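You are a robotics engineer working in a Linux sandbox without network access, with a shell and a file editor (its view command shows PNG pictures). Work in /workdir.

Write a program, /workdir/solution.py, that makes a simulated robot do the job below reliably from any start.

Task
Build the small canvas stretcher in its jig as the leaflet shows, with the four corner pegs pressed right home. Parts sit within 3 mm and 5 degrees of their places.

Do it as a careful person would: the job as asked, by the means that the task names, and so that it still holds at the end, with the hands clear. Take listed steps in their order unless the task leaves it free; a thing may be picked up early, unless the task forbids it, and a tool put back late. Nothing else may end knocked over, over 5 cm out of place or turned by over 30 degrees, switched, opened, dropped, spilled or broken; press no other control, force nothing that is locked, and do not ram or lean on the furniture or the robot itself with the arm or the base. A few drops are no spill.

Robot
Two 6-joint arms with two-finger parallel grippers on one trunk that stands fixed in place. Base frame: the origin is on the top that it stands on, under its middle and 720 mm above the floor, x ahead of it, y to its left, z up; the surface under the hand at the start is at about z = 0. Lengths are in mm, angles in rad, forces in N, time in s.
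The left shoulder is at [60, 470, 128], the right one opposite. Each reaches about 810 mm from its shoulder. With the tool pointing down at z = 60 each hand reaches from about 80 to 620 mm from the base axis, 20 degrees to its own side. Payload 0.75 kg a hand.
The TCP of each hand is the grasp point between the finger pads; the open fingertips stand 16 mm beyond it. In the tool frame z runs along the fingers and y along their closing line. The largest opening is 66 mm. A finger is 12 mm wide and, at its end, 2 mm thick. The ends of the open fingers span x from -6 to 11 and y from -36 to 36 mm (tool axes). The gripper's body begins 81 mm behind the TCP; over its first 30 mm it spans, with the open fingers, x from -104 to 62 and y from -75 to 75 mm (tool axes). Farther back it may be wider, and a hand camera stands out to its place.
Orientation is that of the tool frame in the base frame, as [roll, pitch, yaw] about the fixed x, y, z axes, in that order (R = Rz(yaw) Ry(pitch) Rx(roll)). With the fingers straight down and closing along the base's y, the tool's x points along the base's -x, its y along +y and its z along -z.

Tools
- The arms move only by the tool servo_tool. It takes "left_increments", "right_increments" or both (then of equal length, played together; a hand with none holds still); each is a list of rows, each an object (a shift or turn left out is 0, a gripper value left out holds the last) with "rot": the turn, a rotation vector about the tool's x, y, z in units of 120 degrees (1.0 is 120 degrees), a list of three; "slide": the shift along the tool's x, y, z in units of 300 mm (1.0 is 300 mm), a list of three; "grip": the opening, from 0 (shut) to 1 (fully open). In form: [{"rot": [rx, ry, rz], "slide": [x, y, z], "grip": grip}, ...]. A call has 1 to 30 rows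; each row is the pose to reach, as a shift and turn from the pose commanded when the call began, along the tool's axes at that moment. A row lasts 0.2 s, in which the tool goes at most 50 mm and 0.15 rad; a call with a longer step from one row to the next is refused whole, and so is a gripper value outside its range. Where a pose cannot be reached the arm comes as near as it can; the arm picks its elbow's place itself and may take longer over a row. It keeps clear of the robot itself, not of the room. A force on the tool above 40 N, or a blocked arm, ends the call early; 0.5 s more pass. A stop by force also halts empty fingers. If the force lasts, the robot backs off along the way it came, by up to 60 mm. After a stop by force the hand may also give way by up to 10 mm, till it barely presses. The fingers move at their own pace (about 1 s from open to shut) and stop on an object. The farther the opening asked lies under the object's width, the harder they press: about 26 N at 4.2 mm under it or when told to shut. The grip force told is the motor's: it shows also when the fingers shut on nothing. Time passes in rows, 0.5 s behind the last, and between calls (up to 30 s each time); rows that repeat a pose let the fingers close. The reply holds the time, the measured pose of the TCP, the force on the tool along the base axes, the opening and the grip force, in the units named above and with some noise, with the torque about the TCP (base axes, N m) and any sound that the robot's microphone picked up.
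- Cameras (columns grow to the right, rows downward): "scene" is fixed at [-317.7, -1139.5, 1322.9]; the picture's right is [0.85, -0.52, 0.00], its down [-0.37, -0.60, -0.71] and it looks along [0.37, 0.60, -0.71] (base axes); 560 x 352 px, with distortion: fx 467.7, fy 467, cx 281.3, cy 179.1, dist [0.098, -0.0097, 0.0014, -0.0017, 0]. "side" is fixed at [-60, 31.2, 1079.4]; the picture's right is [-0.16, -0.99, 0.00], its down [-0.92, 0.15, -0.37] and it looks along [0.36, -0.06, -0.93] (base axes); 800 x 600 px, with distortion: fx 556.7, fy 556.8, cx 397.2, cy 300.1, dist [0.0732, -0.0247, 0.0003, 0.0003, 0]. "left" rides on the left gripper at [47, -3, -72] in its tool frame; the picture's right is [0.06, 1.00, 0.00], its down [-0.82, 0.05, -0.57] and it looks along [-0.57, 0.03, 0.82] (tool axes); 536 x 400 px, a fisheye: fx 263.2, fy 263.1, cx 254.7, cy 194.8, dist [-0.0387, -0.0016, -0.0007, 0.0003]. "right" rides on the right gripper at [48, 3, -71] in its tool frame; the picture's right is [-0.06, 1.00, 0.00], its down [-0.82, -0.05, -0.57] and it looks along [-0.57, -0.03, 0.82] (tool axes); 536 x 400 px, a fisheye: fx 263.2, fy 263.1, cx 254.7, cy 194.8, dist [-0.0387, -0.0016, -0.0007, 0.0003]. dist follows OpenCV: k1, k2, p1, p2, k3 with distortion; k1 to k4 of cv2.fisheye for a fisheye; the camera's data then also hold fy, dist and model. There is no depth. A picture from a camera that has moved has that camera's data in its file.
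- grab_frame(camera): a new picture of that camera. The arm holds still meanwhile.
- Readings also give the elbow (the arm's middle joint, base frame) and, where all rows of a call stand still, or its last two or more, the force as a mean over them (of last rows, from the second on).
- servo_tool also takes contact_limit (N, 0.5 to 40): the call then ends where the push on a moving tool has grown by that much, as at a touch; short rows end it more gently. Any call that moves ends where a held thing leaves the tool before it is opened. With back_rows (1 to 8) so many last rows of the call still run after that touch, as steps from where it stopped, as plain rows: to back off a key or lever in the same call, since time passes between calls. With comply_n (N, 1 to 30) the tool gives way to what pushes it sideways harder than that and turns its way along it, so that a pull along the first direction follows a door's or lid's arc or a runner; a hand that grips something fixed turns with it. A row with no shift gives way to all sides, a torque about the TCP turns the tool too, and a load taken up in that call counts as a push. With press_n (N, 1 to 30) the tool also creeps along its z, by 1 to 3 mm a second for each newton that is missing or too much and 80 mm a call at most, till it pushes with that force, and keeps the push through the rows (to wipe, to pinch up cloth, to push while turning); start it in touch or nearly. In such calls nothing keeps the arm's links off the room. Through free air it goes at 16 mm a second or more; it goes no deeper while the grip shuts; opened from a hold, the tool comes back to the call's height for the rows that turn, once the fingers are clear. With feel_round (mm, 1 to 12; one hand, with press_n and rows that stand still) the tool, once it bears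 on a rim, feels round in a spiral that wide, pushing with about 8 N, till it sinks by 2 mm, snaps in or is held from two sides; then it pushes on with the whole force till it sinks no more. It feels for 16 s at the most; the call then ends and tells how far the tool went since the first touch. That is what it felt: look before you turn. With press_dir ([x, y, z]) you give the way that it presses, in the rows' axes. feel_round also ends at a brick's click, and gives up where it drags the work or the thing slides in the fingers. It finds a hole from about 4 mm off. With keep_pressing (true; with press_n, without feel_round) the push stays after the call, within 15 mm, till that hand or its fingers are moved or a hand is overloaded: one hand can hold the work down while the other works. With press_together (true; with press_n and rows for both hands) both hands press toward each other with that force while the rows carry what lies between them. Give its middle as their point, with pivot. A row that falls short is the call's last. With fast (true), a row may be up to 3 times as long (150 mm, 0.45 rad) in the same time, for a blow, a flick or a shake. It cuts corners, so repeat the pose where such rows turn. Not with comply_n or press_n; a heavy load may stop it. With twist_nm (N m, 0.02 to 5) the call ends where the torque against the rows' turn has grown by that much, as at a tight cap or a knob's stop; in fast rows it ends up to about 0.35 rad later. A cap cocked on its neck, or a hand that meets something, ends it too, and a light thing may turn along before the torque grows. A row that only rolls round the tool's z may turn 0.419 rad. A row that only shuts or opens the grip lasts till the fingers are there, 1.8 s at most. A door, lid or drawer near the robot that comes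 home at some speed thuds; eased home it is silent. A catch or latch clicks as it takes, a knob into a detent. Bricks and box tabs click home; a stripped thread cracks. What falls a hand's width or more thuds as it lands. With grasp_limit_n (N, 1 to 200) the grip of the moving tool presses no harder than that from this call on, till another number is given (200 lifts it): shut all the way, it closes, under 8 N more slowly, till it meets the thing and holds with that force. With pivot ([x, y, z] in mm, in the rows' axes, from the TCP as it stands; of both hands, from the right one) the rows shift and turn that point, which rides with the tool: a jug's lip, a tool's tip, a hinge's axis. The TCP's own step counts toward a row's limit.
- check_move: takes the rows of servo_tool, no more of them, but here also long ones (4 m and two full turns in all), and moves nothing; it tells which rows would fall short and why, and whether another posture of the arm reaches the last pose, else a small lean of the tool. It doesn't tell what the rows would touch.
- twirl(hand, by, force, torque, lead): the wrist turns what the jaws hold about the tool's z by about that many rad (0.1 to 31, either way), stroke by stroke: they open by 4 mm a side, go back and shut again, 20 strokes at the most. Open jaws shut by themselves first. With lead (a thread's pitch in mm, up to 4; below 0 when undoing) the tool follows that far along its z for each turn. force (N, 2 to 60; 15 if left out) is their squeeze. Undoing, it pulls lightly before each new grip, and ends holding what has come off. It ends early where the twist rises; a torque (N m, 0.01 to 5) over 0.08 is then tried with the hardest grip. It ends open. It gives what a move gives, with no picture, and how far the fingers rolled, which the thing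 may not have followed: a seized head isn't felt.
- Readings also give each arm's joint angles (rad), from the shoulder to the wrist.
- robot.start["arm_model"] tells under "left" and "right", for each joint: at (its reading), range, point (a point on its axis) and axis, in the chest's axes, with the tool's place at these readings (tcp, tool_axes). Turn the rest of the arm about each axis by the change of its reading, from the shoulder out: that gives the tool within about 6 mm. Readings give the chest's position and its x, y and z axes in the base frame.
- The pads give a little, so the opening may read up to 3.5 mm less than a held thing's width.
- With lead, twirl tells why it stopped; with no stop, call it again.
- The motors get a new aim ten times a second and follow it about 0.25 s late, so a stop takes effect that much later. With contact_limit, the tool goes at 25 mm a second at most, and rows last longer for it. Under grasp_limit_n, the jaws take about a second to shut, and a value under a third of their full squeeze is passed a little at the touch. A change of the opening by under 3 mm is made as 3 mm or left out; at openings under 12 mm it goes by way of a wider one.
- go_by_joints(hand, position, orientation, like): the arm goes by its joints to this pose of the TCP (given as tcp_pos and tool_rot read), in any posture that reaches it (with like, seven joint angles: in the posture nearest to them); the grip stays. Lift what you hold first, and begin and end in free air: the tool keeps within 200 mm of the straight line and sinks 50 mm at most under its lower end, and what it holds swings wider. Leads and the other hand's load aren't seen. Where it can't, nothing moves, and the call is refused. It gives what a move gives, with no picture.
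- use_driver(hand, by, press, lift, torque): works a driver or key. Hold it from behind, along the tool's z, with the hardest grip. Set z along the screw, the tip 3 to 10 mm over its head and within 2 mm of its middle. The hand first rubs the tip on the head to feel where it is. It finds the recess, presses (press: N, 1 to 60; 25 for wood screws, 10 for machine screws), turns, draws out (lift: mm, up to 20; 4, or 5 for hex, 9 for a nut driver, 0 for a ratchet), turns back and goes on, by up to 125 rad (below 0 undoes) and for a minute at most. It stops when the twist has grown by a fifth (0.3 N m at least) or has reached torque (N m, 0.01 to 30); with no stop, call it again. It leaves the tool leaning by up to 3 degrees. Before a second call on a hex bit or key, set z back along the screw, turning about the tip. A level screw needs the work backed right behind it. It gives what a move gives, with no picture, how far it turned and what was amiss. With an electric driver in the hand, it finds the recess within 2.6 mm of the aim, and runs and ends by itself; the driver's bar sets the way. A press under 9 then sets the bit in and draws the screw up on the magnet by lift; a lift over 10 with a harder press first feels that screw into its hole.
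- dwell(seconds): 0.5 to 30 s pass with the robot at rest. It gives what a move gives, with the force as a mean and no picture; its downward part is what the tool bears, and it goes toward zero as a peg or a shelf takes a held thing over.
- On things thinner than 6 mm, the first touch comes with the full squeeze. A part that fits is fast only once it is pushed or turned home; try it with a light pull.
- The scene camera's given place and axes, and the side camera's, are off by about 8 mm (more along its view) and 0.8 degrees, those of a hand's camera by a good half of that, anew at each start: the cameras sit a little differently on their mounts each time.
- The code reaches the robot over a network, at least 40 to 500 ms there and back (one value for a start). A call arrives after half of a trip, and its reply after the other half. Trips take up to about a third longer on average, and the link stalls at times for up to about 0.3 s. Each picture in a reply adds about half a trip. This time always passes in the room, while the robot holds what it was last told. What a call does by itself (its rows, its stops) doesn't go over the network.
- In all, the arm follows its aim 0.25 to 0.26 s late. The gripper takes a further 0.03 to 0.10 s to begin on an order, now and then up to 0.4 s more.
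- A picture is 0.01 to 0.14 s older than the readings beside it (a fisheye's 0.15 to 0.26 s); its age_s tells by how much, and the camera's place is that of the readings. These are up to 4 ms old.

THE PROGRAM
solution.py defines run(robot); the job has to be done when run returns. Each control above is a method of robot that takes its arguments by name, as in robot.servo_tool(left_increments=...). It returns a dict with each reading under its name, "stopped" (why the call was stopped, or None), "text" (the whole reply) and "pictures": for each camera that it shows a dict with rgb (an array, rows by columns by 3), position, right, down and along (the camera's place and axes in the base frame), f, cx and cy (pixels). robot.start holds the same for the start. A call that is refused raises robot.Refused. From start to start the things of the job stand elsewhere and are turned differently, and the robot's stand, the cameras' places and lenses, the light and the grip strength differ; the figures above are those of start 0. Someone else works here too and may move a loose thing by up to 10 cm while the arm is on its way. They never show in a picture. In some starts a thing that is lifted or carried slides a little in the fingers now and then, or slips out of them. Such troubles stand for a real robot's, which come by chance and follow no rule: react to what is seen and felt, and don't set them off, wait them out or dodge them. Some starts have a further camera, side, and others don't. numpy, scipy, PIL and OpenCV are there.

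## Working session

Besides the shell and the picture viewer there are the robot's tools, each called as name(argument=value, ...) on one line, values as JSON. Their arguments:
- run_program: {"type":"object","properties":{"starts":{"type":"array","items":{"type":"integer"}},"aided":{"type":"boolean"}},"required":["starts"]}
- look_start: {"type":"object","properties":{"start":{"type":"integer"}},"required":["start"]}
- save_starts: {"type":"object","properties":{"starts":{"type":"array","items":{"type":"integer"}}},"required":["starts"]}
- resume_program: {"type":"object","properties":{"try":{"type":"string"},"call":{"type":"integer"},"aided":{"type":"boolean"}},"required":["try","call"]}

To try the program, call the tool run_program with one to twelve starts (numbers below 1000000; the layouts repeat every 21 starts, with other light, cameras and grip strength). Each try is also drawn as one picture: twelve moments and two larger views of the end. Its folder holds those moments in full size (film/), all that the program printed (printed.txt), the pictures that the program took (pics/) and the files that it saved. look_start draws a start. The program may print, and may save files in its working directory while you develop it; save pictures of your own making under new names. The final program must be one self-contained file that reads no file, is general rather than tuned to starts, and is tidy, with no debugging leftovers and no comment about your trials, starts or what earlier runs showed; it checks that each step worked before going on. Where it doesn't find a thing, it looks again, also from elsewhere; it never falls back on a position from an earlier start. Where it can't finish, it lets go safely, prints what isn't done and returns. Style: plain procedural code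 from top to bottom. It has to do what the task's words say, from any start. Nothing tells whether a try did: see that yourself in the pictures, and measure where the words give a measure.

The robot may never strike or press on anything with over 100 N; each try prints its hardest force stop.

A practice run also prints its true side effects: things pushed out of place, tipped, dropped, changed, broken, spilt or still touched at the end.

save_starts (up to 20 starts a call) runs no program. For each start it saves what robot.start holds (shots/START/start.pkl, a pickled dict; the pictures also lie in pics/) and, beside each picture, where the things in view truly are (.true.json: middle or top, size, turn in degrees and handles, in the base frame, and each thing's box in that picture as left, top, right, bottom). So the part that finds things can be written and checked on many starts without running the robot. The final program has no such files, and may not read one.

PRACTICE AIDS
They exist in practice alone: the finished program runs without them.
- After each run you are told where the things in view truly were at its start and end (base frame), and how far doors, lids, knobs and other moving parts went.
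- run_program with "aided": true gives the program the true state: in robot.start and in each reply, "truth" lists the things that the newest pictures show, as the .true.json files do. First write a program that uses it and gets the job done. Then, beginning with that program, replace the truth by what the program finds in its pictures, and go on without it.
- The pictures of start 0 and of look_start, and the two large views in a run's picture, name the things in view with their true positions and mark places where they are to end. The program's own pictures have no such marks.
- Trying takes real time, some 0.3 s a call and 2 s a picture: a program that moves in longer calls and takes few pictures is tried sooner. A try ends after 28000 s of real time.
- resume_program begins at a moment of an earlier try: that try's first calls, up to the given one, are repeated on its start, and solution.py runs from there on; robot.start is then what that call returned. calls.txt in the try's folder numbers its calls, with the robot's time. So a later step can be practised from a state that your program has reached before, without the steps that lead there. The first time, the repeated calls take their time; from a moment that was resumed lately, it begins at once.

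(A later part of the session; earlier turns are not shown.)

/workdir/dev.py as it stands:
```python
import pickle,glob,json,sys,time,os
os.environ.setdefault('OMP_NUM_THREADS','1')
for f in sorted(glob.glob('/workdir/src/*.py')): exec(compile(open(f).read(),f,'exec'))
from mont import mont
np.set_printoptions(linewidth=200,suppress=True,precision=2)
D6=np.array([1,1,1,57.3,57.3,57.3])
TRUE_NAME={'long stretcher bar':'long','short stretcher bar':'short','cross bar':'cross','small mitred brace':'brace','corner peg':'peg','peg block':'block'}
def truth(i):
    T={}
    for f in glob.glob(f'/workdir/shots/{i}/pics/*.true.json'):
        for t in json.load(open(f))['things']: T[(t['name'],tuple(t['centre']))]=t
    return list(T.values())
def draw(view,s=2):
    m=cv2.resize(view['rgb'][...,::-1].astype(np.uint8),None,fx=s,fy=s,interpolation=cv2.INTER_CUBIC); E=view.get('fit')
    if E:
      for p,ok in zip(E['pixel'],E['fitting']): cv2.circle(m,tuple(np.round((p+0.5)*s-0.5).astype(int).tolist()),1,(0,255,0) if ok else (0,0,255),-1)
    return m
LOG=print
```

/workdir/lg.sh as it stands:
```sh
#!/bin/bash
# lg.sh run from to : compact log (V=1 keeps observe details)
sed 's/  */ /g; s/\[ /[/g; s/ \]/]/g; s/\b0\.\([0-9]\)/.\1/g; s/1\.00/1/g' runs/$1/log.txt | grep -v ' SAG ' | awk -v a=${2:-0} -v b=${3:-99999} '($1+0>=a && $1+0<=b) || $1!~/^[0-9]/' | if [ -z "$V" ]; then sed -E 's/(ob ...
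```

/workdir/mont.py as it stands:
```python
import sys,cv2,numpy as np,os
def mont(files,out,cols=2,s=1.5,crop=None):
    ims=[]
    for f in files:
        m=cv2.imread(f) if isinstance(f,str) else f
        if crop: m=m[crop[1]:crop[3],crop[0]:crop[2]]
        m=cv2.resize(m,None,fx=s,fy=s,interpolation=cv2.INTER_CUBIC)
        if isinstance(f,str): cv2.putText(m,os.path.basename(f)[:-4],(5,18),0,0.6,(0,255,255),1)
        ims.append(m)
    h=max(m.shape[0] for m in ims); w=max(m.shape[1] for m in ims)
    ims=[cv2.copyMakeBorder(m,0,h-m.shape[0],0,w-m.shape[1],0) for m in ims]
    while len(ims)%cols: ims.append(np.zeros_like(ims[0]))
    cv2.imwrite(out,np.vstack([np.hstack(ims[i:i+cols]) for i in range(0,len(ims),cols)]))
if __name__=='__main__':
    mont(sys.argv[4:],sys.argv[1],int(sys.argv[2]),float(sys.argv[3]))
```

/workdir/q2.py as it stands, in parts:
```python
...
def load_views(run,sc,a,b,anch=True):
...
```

run_program(starts=[58,59,60,61,62,63,64,65,66,78,86,99])

```text
start 58: the program ran to its end; ended at 1601 s after 891 calls; force stops 0; side effects: none; picture: runs/036_start58/film.png
truly, at the start (base frame, mm): long stretcher bar middle [207.0, 208.0, 17.0], turned 3.0 degrees; short stretcher bar middle [354.0, 360.0, 17.0], turned -10.0 degrees; long stretcher bar middle [319.0, 274.0, 17.0], turned 3.0 degrees; short stretcher bar middle [294.0, -218.0, 17.0], turned -5.0 degrees; cross bar middle [337.0, 457.0, 9.0], turned 169.0 degrees; small mitred brace middle [201.0, -345.0, 6.0], turned -103.0 degrees; small mitred brace middle [287.0, -355.0, 6.0], turned 81.0 degrees; small mitred brace middle [75.0, -300.0, 6.0], turned 58.0 degrees; small mitred brace middle [449.0, -466.0, 6.0], turned -18.0 degrees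; corner peg middle [459.0, -200.0, 5.0], turned -147.0 degrees; corner peg middle [531.0, -242.0, 5.0], turned -104.0 degrees; corner peg middle [343.0, -292.0, 5.0], turned -165.0 degrees; corner peg middle [393.0, -281.0, 5.0], turned -175.0 degrees; leaflet middle [592.0, 8.0, 133.0], turned -92.0 degrees; peg block middle [433.0, -335.0, 9.0], turned -90.0 degrees
truly, at the end (base frame, mm): long stretcher bar middle [433.0, 0.0, 29.0], turned -90.0 degrees; short stretcher bar middle [328.0, 134.0, 29.0], turned 180.0 degrees; long stretcher bar middle [223.0, 0.0, 29.0], turned -90.0 degrees; short stretcher bar middle [328.0, -135.0, 29.0], turned 180.0 degrees; cross bar middle [329.0, 0.0, 21.0], turned 0.0 degrees; small mitred brace middle [253.0, 105.0, 36.0], turned 45.0 degrees; small mitred brace middle [403.0, -105.0, 36.0], turned -135.0 degrees; small mitred brace middle [403.0, 104.0, 36.0], turned -45.0 degrees; small mitred brace middle [253.0, -105.0, 36.0], turned 135.0 degrees; corner peg middle [223.0, 135.0, 30.0], turned -168.0 degrees; corner peg middle [433.0, 135.0, 30.0], turned -11.0 degrees; corner peg middle [433.0, -135.0, 30.0], turned 139.0 degrees; corner peg middle [223.0, -135.0, 30.0], turned 148.0 degrees; green paint pot middle [323.0, 541.0, 28.0], turned -90.0 degrees; orange paint pot middle [243.0, 541.0, 28.0], turned -90.0 degrees; red paint pot middle [323.0, 613.0, 28.0], turned -90.0 degrees
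Setback: the part is not in the fingers
Setback: a corner peg is not where it was
The stretcher is built.

start 59: the program ran to its end; ended at 1465 s after 781 calls; force stops 0; side effects: none; picture: runs/036_start59/film.png
truly, at the start (base frame, mm): long stretcher bar middle [300.0, 212.0, 17.0], turned 0.0 degrees; short stretcher bar middle [310.0, 350.0, 17.0], turned -2.0 degrees; long stretcher bar middle [387.0, 281.0, 17.0], turned 2.0 degrees; short stretcher bar middle [328.0, -212.0, 17.0], turned 0.0 degrees; cross bar middle [342.0, 439.0, 9.0], turned -15.0 degrees; small mitred brace middle [227.0, -431.0, 6.0], turned 96.0 degrees; small mitred brace middle [111.0, -32.0, 6.0], turned 77.0 degrees; small mitred brace middle [324.0, -322.0, 6.0], turned -88.0 degrees; small mitred brace middle [367.0, -333.0, 6.0], turned 90.0 degrees; corner peg middle [417.0, -246.0, 5.0], turned -113.0 degrees; corner peg middle [488.0, -278.0, 5.0], turned 168.0 degrees; corner peg middle [581.0, -294.0, 5.0], turned -151.0 degrees; corner peg middle [362.0, -486.0, 5.0], turned 164.0 degrees; peg block middle [433.0, -335.0, 9.0], turned -90.0 degrees; leaflet middle [596.0, 0.0, 133.0], turned -90.0 degrees
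truly, at the end (base frame, mm): long stretcher bar middle [433.0, 0.0, 29.0], turned 90.0 degrees; short stretcher bar middle [328.0, 135.0, 29.0], turned -180.0 degrees; long stretcher bar middle [223.0, 0.0, 29.0], turned -90.0 degrees; short stretcher bar middle [328.0, -135.0, 29.0], turned -180.0 degrees; cross bar middle [329.0, 0.0, 21.0], turned -180.0 degrees; small mitred brace middle [404.0, 105.0, 36.0], turned -44.0 degrees; small mitred brace middle [254.0, 105.0, 36.0], turned 45.0 degrees; small mitred brace middle [253.0, -105.0, 36.0], turned 135.0 degrees; small mitred brace middle [403.0, -105.0, 36.0], turned -135.0 degrees; corner peg middle [433.0, -135.0, 30.0], turned -36.0 degrees; corner peg middle [223.0, 135.0, 30.0], turned -120.0 degrees; corner peg middle [223.0, -135.0, 30.0], turned -169.0 degrees; corner peg middle [433.0, 135.0, 30.0], turned -98.0 degrees; green paint pot middle [323.0, 541.0, 28.0], turned -90.0 degrees; orange paint pot middle [243.0, 541.0, 28.0], turned -90.0 degrees; red paint pot middle [323.0, 613.0, 28.0], turned -90.0 degrees
The stretcher is built.

start 60: the program ran to its end; ended at 3237 s after 2071 calls; force stops 0; side effects: none; picture: runs/036_start60/film.png
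truly, at the start (base frame, mm): long stretcher bar middle [290.0, 219.0, 17.0], turned -1.0 degrees; short stretcher bar middle [324.0, 477.0, 17.0], turned -177.0 degrees; long stretcher bar middle [298.0, 299.0, 17.0], turned -6.0 degrees; short stretcher bar middle [332.0, -215.0, 17.0], turned 0.0 degrees; cross bar middle [346.0, 382.0, 9.0], turned 6.0 degrees; small mitred brace middle [77.0, -216.0, 6.0], turned -75.0 degrees; small mitred brace middle [302.0, -479.0, 6.0], turned -17.0 degrees; small mitred brace middle [233.0, -345.0, 6.0], turned -110.0 degrees; small mitred brace middle [597.0, -384.0, 6.0], turned 34.0 degrees; corner peg middle [514.0, -174.0, 5.0], turned 171.0 degrees; corner peg middle [317.0, -271.0, 5.0], turned 137.0 degrees; corner peg middle [319.0, -332.0, 5.0], turned 111.0 degrees; corner peg middle [380.0, -322.0, 5.0], turned -137.0 degrees; green paint pot middle [323.0, 541.0, 28.0], turned -90.0 degrees; oil bottle middle [403.0, 613.0, 37.0], turned -90.0 degrees; red paint pot middle [323.0, 613.0, 28.0], turned -90.0 degrees
truly, at the end (base frame, mm): long stretcher bar middle [433.0, 0.0, 29.0], turned 90.0 degrees; short stretcher bar middle [328.0, 135.0, 29.0], turned 0.0 degrees; long stretcher bar middle [223.0, 0.0, 29.0], turned -90.0 degrees; short stretcher bar middle [332.0, -233.0, 15.0], turned 0.0 degrees; cross bar middle [346.0, 382.0, 9.0], turned 6.0 degrees; small mitred brace middle [77.0, -216.0, 6.0], turned -75.0 degrees; small mitred brace middle [302.0, -479.0, 6.0], turned -17.0 degrees; small mitred brace middle [233.0, -345.0, 6.0], turned -110.0 degrees; small mitred brace middle [597.0, -384.0, 6.0], turned 34.0 degrees; corner peg middle [514.0, -174.0, 5.0], turned 171.0 degrees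; corner peg middle [317.0, -271.0, 5.0], turned 137.0 degrees; corner peg middle [319.0, -332.0, 5.0], turned 111.0 degrees; corner peg middle [380.0, -322.0, 5.0], turned -137.0 degrees; green paint pot middle [323.0, 541.0, 28.0], turned -90.0 degrees; orange paint pot middle [243.0, 541.0, 28.0], turned -90.0 degrees; red paint pot middle [323.0, 613.0, 28.0], turned -90.0 degrees
Setback: stopped in row 8 (right hand): the held thing left the tool; the commanded pose is now the measured one
Setback: a short bar was not found
Setback: a short bar was not found
Setback: a short bar was not found
Setback: a short bar was not found
Setback: a short bar was not found
Setback: a short bar is not where it was
Setback: a short bar was not found
Setback: a short bar is not where it was
Setback: a short bar was not found
Setback: a short bar is not where it was
Setback: a short bar was not found
Setback: a short bar is not where it was
Setback: a short bar was not found
Setback: a short bar is not where it was
Setback: a short bar was not found
Setback: a short bar is not where it was
Setback: a short bar was not found
Setback: a short bar is not where it was
Setback: a short bar was not found
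Setback: a short bar is not where it was
Setback: a short bar was not found
Setback: a short bar is not where it was
Setback: a short bar was not found
Setback: a short bar is not where it was
Setback: a short bar was not found
Setback: a short bar is not where it was
Setback: a short bar is not where it was
Setback: a short bar was not found
Setback: a short bar is not where it was
Not done: 1 x short bar, 1 x cross bar, 4 x corner peg, 4 x brace

start 61: the program ran to its end; ended at 1863 s after 800 calls; force stops 0; side effects: none; picture: runs/036_start61/film.png
truly, at the start (base frame, mm): long stretcher bar middle [321.0, 113.0, 17.0], turned -2.0 degrees; short stretcher bar middle [340.0, 236.0, 17.0], turned -5.0 degrees; long stretcher bar middle [305.0, 176.0, 17.0], turned -179.0 degrees; short stretcher bar middle [318.0, -305.0, 17.0], turned 0.0 degrees; cross bar middle [242.0, 340.0, 9.0], turned 24.0 degrees; small mitred brace middle [74.0, -294.0, 6.0], turned 42.0 degrees; small mitred brace middle [265.0, -472.0, 6.0], turned 85.0 degrees; small mitred brace middle [208.0, -439.0, 6.0], turned -89.0 degrees; small mitred brace middle [341.0, -416.0, 6.0], turned 106.0 degrees; corner peg middle [501.0, -348.0, 5.0], turned -31.0 degrees; corner peg middle [578.0, -391.0, 5.0], turned 138.0 degrees; corner peg middle [526.0, -447.0, 5.0], turned -14.0 degrees; corner peg middle [383.0, -539.0, 5.0], turned -163.0 degrees; oil bottle middle [403.0, 513.0, 37.0], turned -90.0 degrees; green paint pot middle [323.0, 441.0, 28.0], turned -90.0 degrees; red paint pot middle [323.0, 513.0, 28.0], turned -90.0 degrees
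truly, at the end (base frame, mm): long stretcher bar middle [433.0, -100.0, 29.0], turned 90.0 degrees; short stretcher bar middle [328.0, 35.0, 29.0], turned 180.0 degrees; long stretcher bar middle [223.0, -100.0, 29.0], turned 90.0 degrees; short stretcher bar middle [328.0, -235.0, 29.0], turned -180.0 degrees; cross bar middle [328.0, -100.0, 21.0], turned 180.0 degrees; small mitred brace middle [403.0, -205.0, 36.0], turned -135.0 degrees; small mitred brace middle [253.0, 5.0, 36.0], turned 45.0 degrees; small mitred brace middle [404.0, 5.0, 36.0], turned -45.0 degrees; small mitred brace middle [254.0, -205.0, 36.0], turned 135.0 degrees; corner peg middle [433.0, -235.0, 30.0], turned 162.0 degrees; corner peg middle [433.0, 35.0, 30.0], turned -164.0 degrees; corner peg middle [223.0, 35.0, 30.0], turned 179.0 degrees; corner peg middle [223.0, -235.0, 30.0], turned 58.0 degrees; green paint pot middle [323.0, 441.0, 28.0], turned -90.0 degrees; red paint pot middle [323.0, 513.0, 28.0], turned -90.0 degrees; oil bottle middle [403.0, 513.0, 37.0], turned -90.0 degrees
Setback: a brace is not where it was
The stretcher is built.

start 62: the program ran to its end; ended at 1613 s after 852 calls; force stops 0; side effects: none; picture: runs/036_start62/film.png
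truly, at the start (base frame, mm): long stretcher bar middle [314.0, 216.0, 17.0], turned -1.0 degrees; short stretcher bar middle [386.0, 354.0, 17.0], turned 179.0 degrees; long stretcher bar middle [344.0, 270.0, 17.0], turned 1.0 degrees; short stretcher bar middle [339.0, -456.0, 17.0], turned 179.0 degrees; cross bar middle [285.0, 474.0, 9.0], turned -5.0 degrees; small mitred brace middle [113.0, -179.0, 6.0], turned -146.0 degrees; small mitred brace middle [136.0, -326.0, 6.0], turned 83.0 degrees; small mitred brace middle [238.0, -322.0, 6.0], turned -74.0 degrees; small mitred brace middle [338.0, -285.0, 6.0], turned 109.0 degrees; corner peg middle [560.0, -316.0, 5.0], turned 171.0 degrees; corner peg middle [521.0, -280.0, 5.0], turned -176.0 degrees; corner peg middle [404.0, -367.0, 5.0], turned -8.0 degrees; corner peg middle [514.0, -435.0, 5.0], turned -108.0 degrees; green paint pot middle [323.0, 541.0, 28.0], turned -90.0 degrees; oil bottle middle [403.0, 613.0, 37.0], turned -90.0 degrees; peg block middle [433.0, -335.0, 9.0], turned -90.0 degrees
truly, at the end (base frame, mm): long stretcher bar middle [433.0, 0.0, 29.0], turned -90.0 degrees; short stretcher bar middle [328.0, 135.0, 29.0], turned 0.0 degrees; long stretcher bar middle [223.0, 0.0, 29.0], turned -90.0 degrees; short stretcher bar middle [328.0, -135.0, 29.0], turned 0.0 degrees; cross bar middle [328.0, 0.0, 21.0], turned 180.0 degrees; small mitred brace middle [403.0, -105.0, 36.0], turned -135.0 degrees; small mitred brace middle [404.0, 104.0, 36.0], turned -45.0 degrees; small mitred brace middle [253.0, 104.0, 36.0], turned 45.0 degrees; small mitred brace middle [253.0, -105.0, 36.0], turned 135.0 degrees; corner peg middle [433.0, -135.0, 30.0], turned 86.0 degrees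; corner peg middle [223.0, 135.0, 30.0], turned -114.0 degrees; corner peg middle [223.0, -135.0, 30.0], turned 75.0 degrees; corner peg middle [433.0, 135.0, 30.0], turned 133.0 degrees; green paint pot middle [323.0, 541.0, 28.0], turned -90.0 degrees; orange paint pot middle [243.0, 541.0, 28.0], turned -90.0 degrees; red paint pot middle [323.0, 613.0, 28.0], turned -90.0 degrees
Setback: stopped in row 6 (left hand): the held thing left the tool; the commanded pose is now the measured one
The stretcher is built.

start 63: the program ran to its end; ended at 1881 s after 867 calls; force stops 0; side effects: none; picture: runs/036_start63/film.png
truly, at the start (base frame, mm): long stretcher bar middle [310.0, 165.0, 17.0], turned 2.0 degrees; short stretcher bar middle [366.0, 280.0, 17.0], turned -1.0 degrees; long stretcher bar middle [314.0, 225.0, 17.0], turned 3.0 degrees; short stretcher bar middle [324.0, -264.0, 17.0], turned 7.0 degrees; cross bar middle [346.0, 344.0, 9.0], turned 177.0 degrees; small mitred brace middle [83.0, -262.0, 6.0], turned 141.0 degrees; small mitred brace middle [230.0, -424.0, 6.0], turned 112.0 degrees; small mitred brace middle [299.0, -389.0, 6.0], turned -89.0 degrees; small mitred brace middle [363.0, -403.0, 6.0], turned 91.0 degrees; corner peg middle [487.0, -279.0, 5.0], turned -119.0 degrees; corner peg middle [604.0, -276.0, 5.0], turned 166.0 degrees; corner peg middle [549.0, -361.0, 5.0], turned 164.0 degrees; corner peg middle [540.0, -427.0, 5.0], turned 55.0 degrees; green paint pot middle [323.0, 491.0, 28.0], turned -90.0 degrees; oil bottle middle [403.0, 563.0, 37.0], turned -90.0 degrees; red paint pot middle [323.0, 563.0, 28.0], turned -90.0 degrees
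truly, at the end (base frame, mm): long stretcher bar middle [223.0, -50.0, 29.0], turned -90.0 degrees; short stretcher bar middle [328.0, 85.0, 29.0], turned 180.0 degrees; long stretcher bar middle [433.0, -50.0, 29.0], turned 90.0 degrees; short stretcher bar middle [328.0, -185.0, 29.0], turned 0.0 degrees; cross bar middle [328.0, -50.0, 21.0], turned 0.0 degrees; small mitred brace middle [253.0, 55.0, 36.0], turned 45.0 degrees; small mitred brace middle [403.0, 54.0, 36.0], turned -45.0 degrees; small mitred brace middle [403.0, -155.0, 36.0], turned -135.0 degrees; small mitred brace middle [253.0, -155.0, 36.0], turned 135.0 degrees; corner peg middle [433.0, 85.0, 30.0], turned -115.0 degrees; corner peg middle [433.0, -185.0, 30.0], turned -152.0 degrees; corner peg middle [223.0, 85.0, 30.0], turned -137.0 degrees; corner peg middle [223.0, -185.0, 30.0], turned 173.0 degrees; green paint pot middle [323.0, 491.0, 28.0], turned -90.0 degrees; orange paint pot middle [243.0, 491.0, 28.0], turned -90.0 degrees; red paint pot middle [323.0, 563.0, 28.0], turned -90.0 degrees
Setback: a long bar is not where it was
Setback: stopped in row 9 (right hand): the held thing left the tool; the commanded pose is now the measured one
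The stretcher is built.

start 64: the program ran to its end; ended at 1576 s after 866 calls; force stops 0; side effects: none; picture: runs/036_start64/film.png
truly, at the start (base frame, mm): long stretcher bar middle [306.0, 221.0, 17.0], turned -2.0 degrees; short stretcher bar middle [425.0, 319.0, 17.0], turned 1.0 degrees; long stretcher bar middle [328.0, 273.0, 17.0], turned 0.0 degrees; short stretcher bar middle [142.0, -204.0, 17.0], turned 173.0 degrees; cross bar middle [393.0, 415.0, 9.0], turned 157.0 degrees; small mitred brace middle [48.0, -313.0, 6.0], turned 180.0 degrees; small mitred brace middle [184.0, -353.0, 6.0], turned 68.0 degrees; small mitred brace middle [293.0, -367.0, 6.0], turned -99.0 degrees; small mitred brace middle [621.0, -319.0, 6.0], turned -125.0 degrees; corner peg middle [490.0, -250.0, 5.0], turned 98.0 degrees; corner peg middle [496.0, -292.0, 5.0], turned 124.0 degrees; corner peg middle [364.0, -303.0, 5.0], turned -22.0 degrees; corner peg middle [516.0, -398.0, 5.0], turned 98.0 degrees; green paint pot middle [323.0, 541.0, 28.0], turned -90.0 degrees; oil bottle middle [403.0, 613.0, 37.0], turned -90.0 degrees; peg block middle [411.0, -296.0, 9.0], turned -101.0 degrees
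truly, at the end (base frame, mm): long stretcher bar middle [223.0, 0.0, 29.0], turned -90.0 degrees; short stretcher bar middle [328.0, 135.0, 29.0], turned -180.0 degrees; long stretcher bar middle [433.0, 0.0, 29.0], turned -90.0 degrees; short stretcher bar middle [328.0, -135.0, 29.0], turned 0.0 degrees; cross bar middle [328.0, 0.0, 21.0], turned 0.0 degrees; small mitred brace middle [402.0, 105.0, 36.0], turned -45.0 degrees; small mitred brace middle [403.0, -105.0, 36.0], turned -135.0 degrees; small mitred brace middle [253.0, -105.0, 36.0], turned 135.0 degrees; small mitred brace middle [253.0, 105.0, 36.0], turned 46.0 degrees; corner peg middle [433.0, -135.0, 30.0], turned 140.0 degrees; corner peg middle [223.0, -135.0, 30.0], turned 164.0 degrees; corner peg middle [433.0, 135.0, 30.0], turned 151.0 degrees; corner peg middle [223.0, 135.0, 30.0], turned -164.0 degrees; green paint pot middle [323.0, 541.0, 28.0], turned -90.0 degrees; orange paint pot middle [243.0, 541.0, 28.0], turned -90.0 degrees; red paint pot middle [323.0, 613.0, 28.0], turned -90.0 degrees
Setback: stopped in row 9 (right hand): the held thing left the tool; the commanded pose is now the measured one
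The stretcher is built.

start 65: the program ran to its end; ended at 1460 s after 739 calls; force stops 0; side effects: none; picture: runs/036_start65/film.png
truly, at the start (base frame, mm): long stretcher bar middle [311.0, 205.0, 17.0], turned 3.0 degrees; short stretcher bar middle [346.0, 356.0, 17.0], turned -5.0 degrees; long stretcher bar middle [354.0, 269.0, 17.0], turned -4.0 degrees; short stretcher bar middle [351.0, -217.0, 17.0], turned 6.0 degrees; cross bar middle [377.0, 476.0, 9.0], turned -1.0 degrees; small mitred brace middle [97.0, -104.0, 6.0], turned -161.0 degrees; small mitred brace middle [224.0, -434.0, 6.0], turned -111.0 degrees; small mitred brace middle [327.0, -341.0, 6.0], turned -76.0 degrees; small mitred brace middle [93.0, -312.0, 6.0], turned 156.0 degrees; corner peg middle [511.0, -250.0, 5.0], turned 127.0 degrees; corner peg middle [383.0, -316.0, 5.0], turned 175.0 degrees; corner peg middle [641.0, -279.0, 5.0], turned 167.0 degrees; corner peg middle [515.0, -299.0, 5.0], turned 85.0 degrees; green paint pot middle [323.0, 541.0, 28.0], turned -90.0 degrees; oil bottle middle [403.0, 613.0, 37.0], turned -90.0 degrees; peg block middle [433.0, -335.0, 9.0], turned -90.0 degrees
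truly, at the end (base frame, mm): long stretcher bar middle [433.0, 0.0, 29.0], turned 90.0 degrees; short stretcher bar middle [328.0, 135.0, 29.0], turned 180.0 degrees; long stretcher bar middle [223.0, 0.0, 29.0], turned -90.0 degrees; short stretcher bar middle [328.0, -135.0, 29.0], turned -180.0 degrees; cross bar middle [328.0, 0.0, 21.0], turned 180.0 degrees; small mitred brace middle [253.0, 104.0, 36.0], turned 45.0 degrees; small mitred brace middle [404.0, -105.0, 36.0], turned -135.0 degrees; small mitred brace middle [253.0, -105.0, 36.0], turned 135.0 degrees; small mitred brace middle [404.0, 104.0, 36.0], turned -45.0 degrees; corner peg middle [223.0, 135.0, 30.0], turned -30.0 degrees; corner peg middle [433.0, 135.0, 30.0], turned -99.0 degrees; corner peg middle [223.0, -135.0, 30.0], turned 137.0 degrees; corner peg middle [433.0, -135.0, 30.0], turned -36.0 degrees; green paint pot middle [323.0, 541.0, 28.0], turned -90.0 degrees; orange paint pot middle [243.0, 541.0, 28.0], turned -90.0 degrees; red paint pot middle [323.0, 613.0, 28.0], turned -90.0 degrees
The stretcher is built.

start 66: the program ran to its end; ended at 1443 s after 771 calls; force stops 0; side effects: none; picture: runs/036_start66/film.png
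truly, at the start (base frame, mm): long stretcher bar middle [323.0, 213.0, 17.0], turned -4.0 degrees; short stretcher bar middle [240.0, 360.0, 17.0], turned 0.0 degrees; long stretcher bar middle [367.0, 284.0, 17.0], turned 1.0 degrees; short stretcher bar middle [137.0, -48.0, 17.0], turned -79.0 degrees; cross bar middle [252.0, 426.0, 9.0], turned 9.0 degrees; small mitred brace middle [432.0, -467.0, 6.0], turned -159.0 degrees; small mitred brace middle [132.0, -257.0, 6.0], turned 117.0 degrees; small mitred brace middle [290.0, -283.0, 6.0], turned -96.0 degrees; small mitred brace middle [362.0, -311.0, 6.0], turned 91.0 degrees; corner peg middle [459.0, -213.0, 5.0], turned -165.0 degrees; corner peg middle [502.0, -296.0, 5.0], turned 16.0 degrees; corner peg middle [524.0, -351.0, 5.0], turned 76.0 degrees; corner peg middle [418.0, -393.0, 24.0], turned -6.0 degrees; peg block middle [424.0, -334.0, 9.0], turned -96.0 degrees; leaflet middle [593.0, -19.0, 133.0], turned -90.0 degrees
truly, at the end (base frame, mm): long stretcher bar middle [433.0, 0.0, 29.0], turned -90.0 degrees; short stretcher bar middle [328.0, 135.0, 29.0], turned -180.0 degrees; long stretcher bar middle [223.0, 0.0, 29.0], turned -90.0 degrees; short stretcher bar middle [328.0, -135.0, 29.0], turned 0.0 degrees; cross bar middle [329.0, 0.0, 21.0], turned -180.0 degrees; small mitred brace middle [403.0, -105.0, 36.0], turned -135.0 degrees; small mitred brace middle [253.0, -105.0, 36.0], turned 135.0 degrees; small mitred brace middle [253.0, 105.0, 36.0], turned 45.0 degrees; small mitred brace middle [402.0, 105.0, 36.0], turned -45.0 degrees; corner peg middle [223.0, -135.0, 30.0], turned 94.0 degrees; corner peg middle [433.0, 135.0, 30.0], turned -118.0 degrees;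 corner peg middle [223.0, 134.0, 30.0], turned -27.0 degrees; corner peg middle [433.0, -135.0, 30.0], turned 4.0 degrees; green paint pot middle [323.0, 541.0, 28.0], turned -90.0 degrees; orange paint pot middle [243.0, 541.0, 28.0], turned -90.0 degrees; red paint pot middle [323.0, 613.0, 28.0], turned -90.0 degrees
Setback: stopped in row 9 (left hand): the held thing left the tool; the commanded pose is now the measured one
The stretcher is built.

start 78: the program ran to its end; ended at 1618 s after 823 calls; force stops 0; side effects: none; picture: runs/036_start78/film.png
truly, at the start (base frame, mm): long stretcher bar middle [299.0, 213.0, 17.0], turned 2.0 degrees; short stretcher bar middle [399.0, 337.0, 17.0], turned 8.0 degrees; long stretcher bar middle [328.0, 273.0, 17.0], turned 0.0 degrees; short stretcher bar middle [86.0, -5.0, 17.0], turned -84.0 degrees; cross bar middle [370.0, 428.0, 9.0], turned 171.0 degrees; small mitred brace middle [117.0, -278.0, 6.0], turned -51.0 degrees; small mitred brace middle [222.0, -350.0, 6.0], turned 76.0 degrees; small mitred brace middle [300.0, -278.0, 6.0], turned -99.0 degrees; small mitred brace middle [370.0, -302.0, 6.0], turned 88.0 degrees; corner peg middle [621.0, -250.0, 5.0], turned -156.0 degrees; corner peg middle [511.0, -260.0, 5.0], turned 5.0 degrees; corner peg middle [457.0, -325.0, 5.0], turned -34.0 degrees; corner peg middle [243.0, -464.0, 5.0], turned 132.0 degrees; green paint pot middle [323.0, 541.0, 28.0], turned -90.0 degrees; oil bottle middle [403.0, 613.0, 37.0], turned -90.0 degrees; red paint pot middle [323.0, 613.0, 28.0], turned -90.0 degrees
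truly, at the end (base frame, mm): long stretcher bar middle [433.0, 0.0, 29.0], turned 90.0 degrees; short stretcher bar middle [328.0, 135.0, 29.0], turned 180.0 degrees; long stretcher bar middle [223.0, 0.0, 29.0], turned -90.0 degrees; short stretcher bar middle [328.0, -135.0, 29.0], turned 180.0 degrees; cross bar middle [328.0, 0.0, 21.0], turned 0.0 degrees; small mitred brace middle [253.0, 105.0, 36.0], turned 45.0 degrees; small mitred brace middle [403.0, 104.0, 36.0], turned -45.0 degrees; small mitred brace middle [403.0, -105.0, 36.0], turned -135.0 degrees; small mitred brace middle [253.0, -105.0, 36.0], turned 135.0 degrees; corner peg middle [223.0, -135.0, 30.0], turned -165.0 degrees; corner peg middle [433.0, 135.0, 30.0], turned -115.0 degrees; corner peg middle [223.0, 135.0, 30.0], turned 175.0 degrees; corner peg middle [433.0, -135.0, 30.0], turned 159.0 degrees; green paint pot middle [323.0, 541.0, 28.0], turned -90.0 degrees; orange paint pot middle [243.0, 541.0, 28.0], turned -90.0 degrees; red paint pot middle [323.0, 613.0, 28.0], turned -90.0 degrees
The stretcher is built.

start 86: the program ran to its end; ended at 1816 s after 970 calls; force stops 0; side effects: none; picture: runs/036_start86/film.png
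truly, at the start (base frame, mm): long stretcher bar middle [311.0, 205.0, 17.0], turned 3.0 degrees; short stretcher bar middle [346.0, 356.0, 17.0], turned -5.0 degrees; long stretcher bar middle [354.0, 269.0, 17.0], turned -4.0 degrees; short stretcher bar middle [351.0, -217.0, 17.0], turned 6.0 degrees; cross bar middle [377.0, 476.0, 9.0], turned -1.0 degrees; small mitred brace middle [97.0, -104.0, 6.0], turned -161.0 degrees; small mitred brace middle [224.0, -434.0, 6.0], turned -111.0 degrees; small mitred brace middle [327.0, -341.0, 6.0], turned -76.0 degrees; small mitred brace middle [93.0, -312.0, 6.0], turned 156.0 degrees; corner peg middle [511.0, -250.0, 5.0], turned 127.0 degrees; corner peg middle [383.0, -316.0, 5.0], turned 175.0 degrees; corner peg middle [641.0, -279.0, 5.0], turned 167.0 degrees; corner peg middle [515.0, -299.0, 5.0], turned 85.0 degrees; peg block middle [433.0, -335.0, 9.0], turned -90.0 degrees; leaflet middle [596.0, 0.0, 133.0], turned -90.0 degrees
truly, at the end (base frame, mm): long stretcher bar middle [433.0, 0.0, 29.0], turned 90.0 degrees; short stretcher bar middle [328.0, 135.0, 29.0], turned 180.0 degrees; long stretcher bar middle [223.0, 0.0, 29.0], turned -90.0 degrees; short stretcher bar middle [328.0, -135.0, 29.0], turned -180.0 degrees; cross bar middle [328.0, 0.0, 21.0], turned 180.0 degrees; small mitred brace middle [253.0, 104.0, 36.0], turned 45.0 degrees; small mitred brace middle [403.0, -105.0, 36.0], turned -135.0 degrees; small mitred brace middle [253.0, -105.0, 36.0], turned 135.0 degrees; small mitred brace middle [403.0, 104.0, 36.0], turned -45.0 degrees; corner peg middle [433.0, 135.0, 30.0], turned -8.0 degrees; corner peg middle [433.0, -135.0, 30.0], turned 32.0 degrees; corner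 peg middle [223.0, 135.0, 30.0], turned -140.0 degrees; corner peg middle [223.0, -135.0, 30.0], turned 132.0 degrees; green paint pot middle [323.0, 541.0, 28.0], turned -90.0 degrees; orange paint pot middle [243.0, 541.0, 28.0], turned -90.0 degrees; red paint pot middle [323.0, 613.0, 28.0], turned -90.0 degrees
Setback: stopped in row 9 (left hand): the held thing left the tool; the commanded pose is now the measured one
Setback: stopped in row 5 (right hand): the held thing left the tool; the commanded pose is now the measured one
Setback: the corner peg has shifted too far in the fingers
Setback: no way was found to take a corner peg
Setback: no way was found to take a corner peg
Setback: stopped in row 9 (right hand): the held thing left the tool; the commanded pose is now the measured one
The stretcher is built.

start 99: the program ran to its end; ended at 1939 s after 947 calls; force stops 0; side effects: none; picture: runs/036_start99/film.png
truly, at the start (base frame, mm): long stretcher bar middle [299.0, 213.0, 17.0], turned 2.0 degrees; short stretcher bar middle [399.0, 337.0, 17.0], turned 8.0 degrees; long stretcher bar middle [328.0, 273.0, 17.0], turned 0.0 degrees; short stretcher bar middle [86.0, -5.0, 17.0], turned -84.0 degrees; cross bar middle [370.0, 428.0, 9.0], turned 171.0 degrees; small mitred brace middle [117.0, -278.0, 6.0], turned -51.0 degrees; small mitred brace middle [222.0, -350.0, 6.0], turned 76.0 degrees; small mitred brace middle [300.0, -278.0, 6.0], turned -99.0 degrees; small mitred brace middle [370.0, -302.0, 6.0], turned 88.0 degrees; corner peg middle [621.0, -250.0, 5.0], turned -156.0 degrees; corner peg middle [511.0, -260.0, 5.0], turned 5.0 degrees; corner peg middle [457.0, -325.0, 5.0], turned -34.0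 degrees; corner peg middle [243.0, -464.0, 5.0], turned 132.0 degrees; green paint pot middle [323.0, 541.0, 28.0], turned -90.0 degrees; oil bottle middle [403.0, 613.0, 37.0], turned -90.0 degrees; red paint pot middle [323.0, 613.0, 28.0], turned -90.0 degrees
truly, at the end (base frame, mm): long stretcher bar middle [433.0, 0.0, 29.0], turned 90.0 degrees; short stretcher bar middle [328.0, 135.0, 29.0], turned 180.0 degrees; long stretcher bar middle [223.0, 0.0, 29.0], turned -90.0 degrees; short stretcher bar middle [328.0, -135.0, 29.0], turned 180.0 degrees; cross bar middle [328.0, 0.0, 21.0], turned 0.0 degrees; small mitred brace middle [403.0, 104.0, 36.0], turned -45.0 degrees; small mitred brace middle [253.0, 104.0, 36.0], turned 45.0 degrees; small mitred brace middle [403.0, -105.0, 36.0], turned -135.0 degrees; small mitred brace middle [253.0, -105.0, 36.0], turned 135.0 degrees; corner peg middle [223.0, -135.0, 30.0], turned 159.0 degrees; corner peg middle [433.0, 135.0, 30.0], turned -97.0 degrees; corner peg middle [223.0, 135.0, 30.0], turned 174.0 degrees; corner peg middle [433.0, -135.0, 30.0], turned 156.0 degrees; green paint pot middle [323.0, 541.0, 28.0], turned -90.0 degrees; orange paint pot middle [243.0, 541.0, 28.0], turned -90.0 degrees; red paint pot middle [323.0, 613.0, 28.0], turned -90.0 degrees
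Setback: stopped in row 4 (right hand): the held thing left the tool; the commanded pose is now the measured one
Setback: the corner peg is not seen in the fingers
Setback: the corner peg is not seen in the fingers
Setback: the corner peg is not seen in the fingers
Setback: a brace is not where it was
The stretcher is built.
```

```bash
cd /workdir; cp -r src w/src_036; ./lg.sh 036_start60 170 330 | cut -c1-170 | grep -v '^ \[' | head -50; ls runs/036_start60/*.pkl | head -12; ls runs/036_start60/pics | sed -n '30,56p' | tr '\n' ' '
```

```text
202 309 short .75 [335. -218. -0.] .12
202 309 short .25 [334. -229. -0.] .51
202 309 short -.05 [334. -229. -0.] .51
202 309 short .08 [334. -228. -0.] .52
202 309 short .01 [453. 443. -0.] .19
202 309 standing [0. 0. .06 .09] [4.28 10.02 9.11 9.75]
202 309 stock [('short', ([336., -215., 165.]))] -> []
242 386 short .75 [336. -216. -0.] .33
242 386 standing [0. 0. .04 .05] [14.63 15.95 13.57 7.73]
242 386 stock [('short', ([336., -215., 165.]))] -> []
246 402 MOVE short left [335.22 475.44 -.04] [336.16 133.63 12.] True 20 20 2.96
250 408 observe short sh:211/.98/.92 thing [-.36 -.29 -.02 -0. -.02 -.24] #27
253 413 observe short sh:195/.96/.87 thing [.05 .11 -.03 0. -.02 -.06] #28
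253 413 near [.73 .16 24.34]
254 416 at grasp [.32 .29 -.41] [-1. .1 -.9]
255 417 closed [.32 .29 -.21] [-1.6 .3 -.5] 29.20
257 422 lifted [.1 .3 -1.4] 29.20
258 422 observe short sh:163/.90/.94 thing [-.21 -.08 .79 -.45 -.29 -.11] #29
262 431 observe short sh:158/.99/.96 thing [-.97 .75 -1.52 .1 -2.14 -.03] #30
262 431 line up 0 [-1.6 5.52 0. 6.01 5.57 .37] height 57.64
265 436 observe short sh:155/.97/.92 thing [-.68 .83 -1.91 .11 -2.21 -.05] #31
265 436 line up 1 [-.51 .14 0. -.03 .12 .01] height 16.93
267 439 observe short sh:154/.99/.96 thing [-1.54 1.06 -.1 .16 -2.1 .11] #32
267 439 line up 2 [.16 -.53 0. -.09 .11 .15] height 8.14
268 442 poke [.19 .5 14.53 .59 .1 .11] [-.3 1.6 2.7]
269 447 wiggle 0 [-.68 .02 7.34 .17 .17 .2] [-.6 1.4 .5]
270 453 wiggle 0 [-.63 .02 .48 -0. .09 .06] [0. .1 2.2]
271 453 observe short sh:137/.99/.98 thing [-1.46 1.02 -1.09 .23 -2.19 .15] #33
271 453 in? [.68 -.12 -.46 .06 -.17 .1]
277 460 observe short sh:188/.97/.88 thing [.09 -.06 -.63 .01 .13 .08] #34
277 460 seated? [.77 -.17 -1.08 .08 -.04 .18]
277 460 SETBACK a short bar was not found
327 533 short .75 [335. -216. 0.] .17
327 533 standing [.01 0. 0. 0.] [4.74 5.7 0. 0.]
327 533 stock [('short', ([336., -215., 165.]))] -> []
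327 533 SETBACK a short bar was not found
runs/036_start60/s1006.pkl
runs/036_start60/s1050.pkl
runs/036_start60/s1056.pkl
runs/036_start60/s108.pkl
runs/036_start60/s1141.pkl
runs/036_start60/s1186.pkl
runs/036_start60/s1192.pkl
runs/036_start60/s1277.pkl
runs/036_start60/s1322.pkl
runs/036_start60/s1328.pkl
runs/036_start60/s1414.pkl
runs/036_start60/s142.pkl
044_right.png 048_right.json 048_right.png 054_left.json 054_left.png 056_left.json 056_left.png 061_left.json 061_left.png 066_left.json 066_left.png 071_left.json 071_left.png 075_left.json 075_left.png 078_left.json 078_left.png 082_left.json 082_left.png 085_left.json 085_left.png 089_left.json 089_left.png 096_left.json 096_left.png 1000_left.json 1000_left.png 
```

```bash
cd /workdir; ./lg.sh 036_start60 140 160 | cut -c1-170 | grep -v '^ \[' ; ls runs/036_start60/pics | grep png | awk -F_ '$1+0>=150 && $1+0<=205' | tr '\n' ' '; ls runs/036_start60/*.pkl | sed 's/.*\///' | sort -V | head -8 | tr '\n' ' '; f=$(ls runs/036_start60/pics/*.png | awk -F/ '{split($4,a,"_"); if (a[1]+0>=156 && a[1]+0<=172) print}' | head -2); python3 mont.py w/m.png 2 1.2 $f; cat q2.py | head -40
```

```text
142 231 observe long lo:174/.99/.94 thing [-.93 -.11 -3.16 .3 -.39 .04] #24
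142 231 seated? [-1.38 -.27 -2.29 .26 .39 -.02]
146 236 MOVE short right [336.39 -216.16 -.01] [332.93 -136.35 12.] True 0 0 .54
150 242 observe short sh:189/.98/.90 thing [-.81 -.17 -.05 0. -.01 -.07] #25
153 248 observe short sh:197/.98/.92 thing [-.17 -.05 -.05 0. -.01 .13] #26
153 248 near [-.26 .87 24.67]
154 250 at grasp [-.54 -.33 -.52] [-2.3 -1.3 -1.]
155 251 closed [-.34 -.23 -.32] [-1. -1.7 -.4] 29.20
157 256 STOPPED servo_tool stopped in row 8 (right hand): the held thing left the tool; the commanded pose is now the measured one
157 256 SETBACK stopped in row 8 (right hand): the held thing left the tool; the commanded pose is now the measured one
153_left.png 155_left.png 157_left.png 162_left.png 169_left.png 178_right.png 181_right.png 194_right.png 198_right.png 203_left.png s74.pkl s108.pkl s142.pkl s157.pkl s242.pkl s277.pkl s327.pkl s371.pkl from dev import *
import dev
from PIL import Image
dev.LOG=lambda *a,view=None: print(*a)
def load_view(f,arm,opening):
    J=json.load(open(f[:-4]+'.json')); J['rgb']=np.array(Image.open(f).convert('RGB'))
    view=make_view(J)
    cam=pose(J['position'],np.array([J['right'],J['down'],J['along']]).T); tool=cam@inverse(arm['drawn_mount']); read=joints_for(arm['hand'],tool)
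    view.update(read=read,opening=opening); return place_view(arm,view)
def load_views(run,sc,a,b,anch=True):
    V=[]
    calls=[int(l.split()[0]) for l in open(f'runs/{run}/calls.txt') if 'grab_frame' in l]
    fs=[f for f in sorted(glob.glob(f'runs/{run}/pics/*.png'),key=lambda f:int(os.path.basename(f).split('_')[0])) if '/000_' not in f]
    assert len(calls)==len(fs),(len(calls),len(fs))
    for n,f in zip(calls,fs):
        h=os.path.basename(f)[:-4].split('_')[1]
        if a<=int(n)<=b and h in HANDS:
            v=load_view(f,sc['arms'][HANDS.index(h)],66); v['n']=int(n)
            if anch: anchor(v,[t for t in sc['things'] if t.get('seated')])
            V.append(v)
    return V
if __name__=='__main__':
    _,sc=pickle.load(open('runs/026_start28/s374.pkl','rb'))
    V=load_views('026_start28',sc,378,419); print([v['n'] for v in V])
    known=sc['things']
    M=table_map(V,known[0]['pose'],36,known,(PLATE,WOOD,CHERRY))
    M=np.nan_to_num(M,nan=-1)[100:320,250:470]
    ims=[np.dstack([np.uint8(np.clip(M[...,k]*80+100,0,255))]*3) for k in (0,1)]
    mont([cv2.resize(m,None,fx=2,fy=2) for m in ims]+[draw(v,1) for v in V[:2]],'w/m.png',2,1.5)
    print(find_pegs(V,known,[0,12,30],[]))
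    lf=find_leaflet(V,known[0]['pose']); print(lf)
    for v in V: blank_leaflet(v,lf)
    print(find_pegs(V,known,[0,12,30],sc['lost']))
    mont([np.uint8(draw(v,1)*(0.4+0.6*(v['room']>2))[...,None]) for v in V],'w/m.png',4,0.8)
def modern(sc):
    jig=sc['things'][0]['pose']
    if 'leaflet' not in sc: sc['leaflet']=np.array([jig[0,3]+161,sc['room'][:1116,1].mean(),0])
    if np.shape(sc['leaflet'])==(3,): sc['leaflet']=pose(sc['leaflet'],jig[:3,:3])
    sc['room']=room_points(jig,sc['leaflet']); return sc
```

View /workdir/w/m.png

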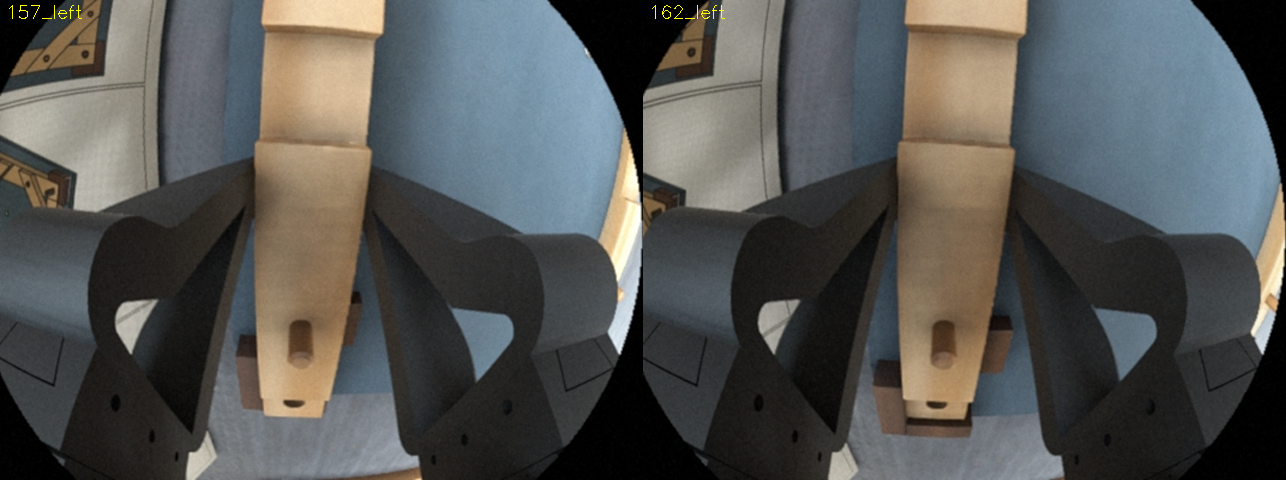

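```bash
cd /workdir; cat > r1.py <<'EOF'
from q2 import *
_,sc=pickle.load(open('runs/036_start60/s157.pkl','rb'))
V=load_views('036_start60',sc,158,202); print([v['n'] for v in V])
mont([np.uint8(v['rgb'][...,::-1]) for v in V[:2]],'w/m.png',2,1.2)
EOF
python3 r1.py; cat dev.py | head -40
```

```text
[165, 168, 173, 176, 179, 182, 185, 190, 193, 196, 199, 202]
import pickle,glob,json,sys,time,os
os.environ.setdefault('OMP_NUM_THREADS','1')
for f in sorted(glob.glob('/workdir/src/*.py')): exec(compile(open(f).read(),f,'exec'))
from mont import mont
np.set_printoptions(linewidth=200,suppress=True,precision=2)
D6=np.array([1,1,1,57.3,57.3,57.3])
TRUE_NAME={'long stretcher bar':'long','short stretcher bar':'short','cross bar':'cross','small mitred brace':'brace','corner peg':'peg','peg block':'block'}
def truth(i):
    T={}
    for f in glob.glob(f'/workdir/shots/{i}/pics/*.true.json'):
        for t in json.load(open(f))['things']: T[(t['name'],tuple(t['centre']))]=t
    return list(T.values())
def draw(view,s=2):
    m=cv2.resize(view['rgb'][...,::-1].astype(np.uint8),None,fx=s,fy=s,interpolation=cv2.INTER_CUBIC); E=view.get('fit')
    if E:
      for p,ok in zip(E['pixel'],E['fitting']): cv2.circle(m,tuple(np.round((p+0.5)*s-0.5).astype(int).tolist()),1,(0,255,0) if ok else (0,0,255),-1)
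    return m
LOG=print
```

View /workdir/w/m.png

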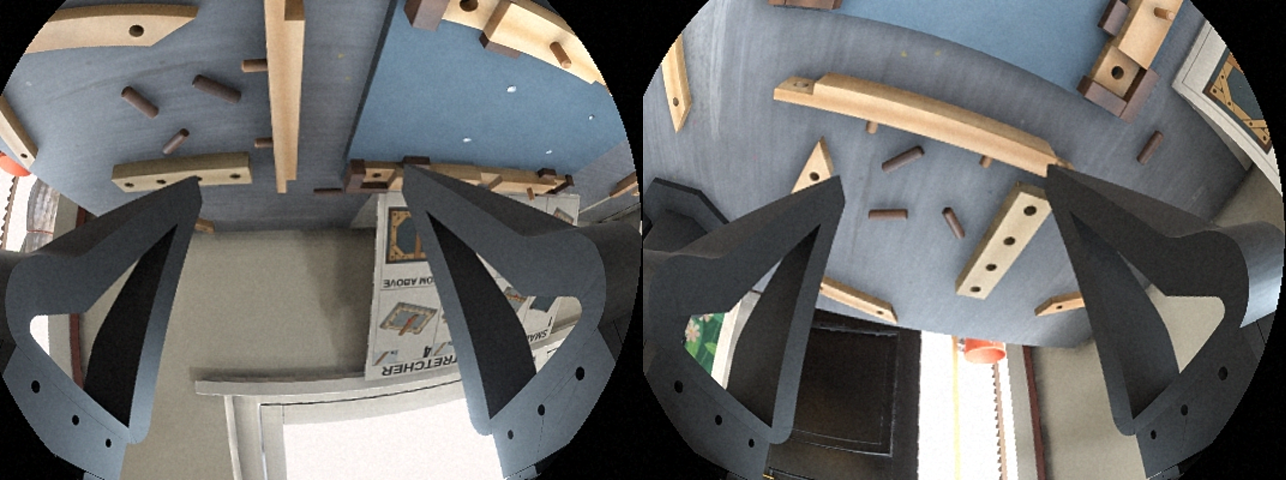

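```bash
cd /workdir; for s in 58 86 99; do echo "== $s"; ./lg.sh 036_start$s | grep -v '^ \[' | grep -B3 -A0 'SETBACK\| stock ' | grep -v 'STOPPED\|standing\|^--' | cut -c1-150; done
```

```text
== 58
497 928 near [.26 -.34 24.82]
498 931 at grasp [1.14 -.96 1.62] [.1 -.7 2.6]
500 934 closed [1.54 -1.06 -.48] [-1.2 -.3 1.2] .00
500 934 SETBACK the part is not in the fingers
539 979 stock [] -> []
541 979 MOVE peg right [457.93 -197.03 5.] [180. 241.09 18.] False 41 50 6.57
545 992 observe peg pe:60/.00/.11 thing [0. 0. 0. -0. -0. -0.] #105
545 992 match .033035856 1 [-0. 1.07 -1.64 4. -0. -0.]
545 992 SETBACK a corner peg is not where it was
590 1047 peg .75 [460. -198. 18.] .08
590 1047 peg .88 [562. -230. 5.] 1.0
590 1047 stock [('peg', ([458., -197., 5.]))] -> [('peg', ([562., -230., 5.]))]
== 86
145 251 at grasp [-.81 -.43 -.7] [1.2 -.4 -1.2]
146 252 closed [-.72 -.44 -.49] [.2 -1. -.2] 29.10
147 255 SETBACK stopped in row 9 (left hand): the held thing left the tool; the commanded pose is now the measured one
191 312 short .75 [352. 345. 0.] .24
191 312 short 1.10 [350. 337. 0.] .97
191 312 stock [('short', ([352., 346., 97.]))] -> [('short', ([350., 337., 0.]))]
475 886 observe peg pe:41/.95/.92 thing [-.13 -.15 1.22 .02 .1 -0.] #88
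478 892 observe peg pe:41/.95/.92 thing [-.05 -.14 1.21 .08 .11 -0.] #89
479 894 SETBACK stopped in row 5 (right hand): the held thing left the tool; the commanded pose is now the measured one
488 910 observe peg pe:40/.00/.08 thing [-.94 1.6 3.48 -.47 -.38 .18] #90
488 910 LOAD SEARCH .28 .34 [.63 -.02 -17.11 -.01 -.04 -0.]
488 910 observe peg pe:31/.45/.75 thing [-.61 1.54 3.44 -.44 -.43 .18] #91
488 910 SETBACK the corner peg has shifted too far in the fingers
492 918 SETBACK no way was found to take a corner peg
495 923 SETBACK no way was found to take a corner peg
545 1000 peg .75 [179. 230. 18.] 0
545 1000 peg .97 [95. 217. 5.] 1.0
545 1000 stock [('peg', ([179., 230., 125.]))] -> [('peg', ([95., 217., 5.]))]
841 1596 at grasp [1.07 -1.18 -.56] [-.2 -1.6 -1.]
842 1597 closed [.97 -.91 -.47] [-.3 -.2 -.5] 22.90
843 1600 SETBACK stopped in row 9 (right hand): the held thing left the tool; the commanded pose is now the measured one
890 1665 brace .75 [86. -315. -0.] 1
890 1665 stock [('brace', ([87., -318., 96.]))] -> [('brace', ([86., -315., -0.]))]
== 99
505 1039 at grasp [.49 -.58 1.74] [-.7 -.3 -.4]
507 1042 closed [.95 .29 2.1] [-3.5 -1.2 4.] 8.20
508 1043 SETBACK stopped in row 4 (right hand): the held thing left the tool; the commanded pose is now the measured one
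518 1065 observe peg pe:35/.31/.48 thing [1.5 -.19 1.75 -.27 .31 -.05] #104
518 1065 LOAD SEARCH .49 .49 [.06 -.07 -.02 .02 -0. 0.]
518 1065 observe peg pe:33/.30/.48 thing [1.43 -.27 1.84 -.25 .31 -.05] #105
518 1065 SETBACK the corner peg is not seen in the fingers
527 1088 observe peg pe:35/.20/.33 thing [-2.36 .33 1.74 .03 -.03 .17] #106
527 1088 LOAD SEARCH .42 .42 [-.76 -.03 1.7 .04 -.01 -0.]
527 1088 observe peg pe:33/.21/.38 thing [-1.73 .38 .33 -.02 -.03 .17] #107
527 1088 SETBACK the corner peg is not seen in the fingers
535 1102 observe peg pe:34/.26/.27 thing [-1.09 1.04 .56 -.03 .12 .28] #108
535 1102 LOAD SEARCH .47 .47 [-.17 .08 .4 -.02 0. -0.]
535 1102 observe peg pe:34/.26/.27 thing [-.92 .97 .17 -.01 .12 .28] #109
535 1102 SETBACK the corner peg is not seen in the fingers
591 1199 peg .75 [100. -96. 18.] 0
591 1199 peg .84 [640. -274. 5.] 1.0
591 1199 stock [('peg', ([100., -96., 4.]))] -> [('peg', ([640., -274., 5.]))]
748 1560 seated? [-.44 -.3 -.08 -.13 -.42 .17]
750 1560 MOVE brace right [115.05 -282.85 -.03] [258.14 97.85 30.] True 9 10 1.34
754 1569 observe brace br:164/.01/.04 thing [.01 -2.44 0. 0. 0. .02] #150
754 1569 SETBACK a brace is not where it was
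801 1642 brace .75 [113. -284. 0.] .01
801 1642 brace 1.09 [60. -340. -0.] .97
801 1642 stock [('brace', ([115., -283., -0.]))] -> [('brace', ([60., -340., -0.]))]
```

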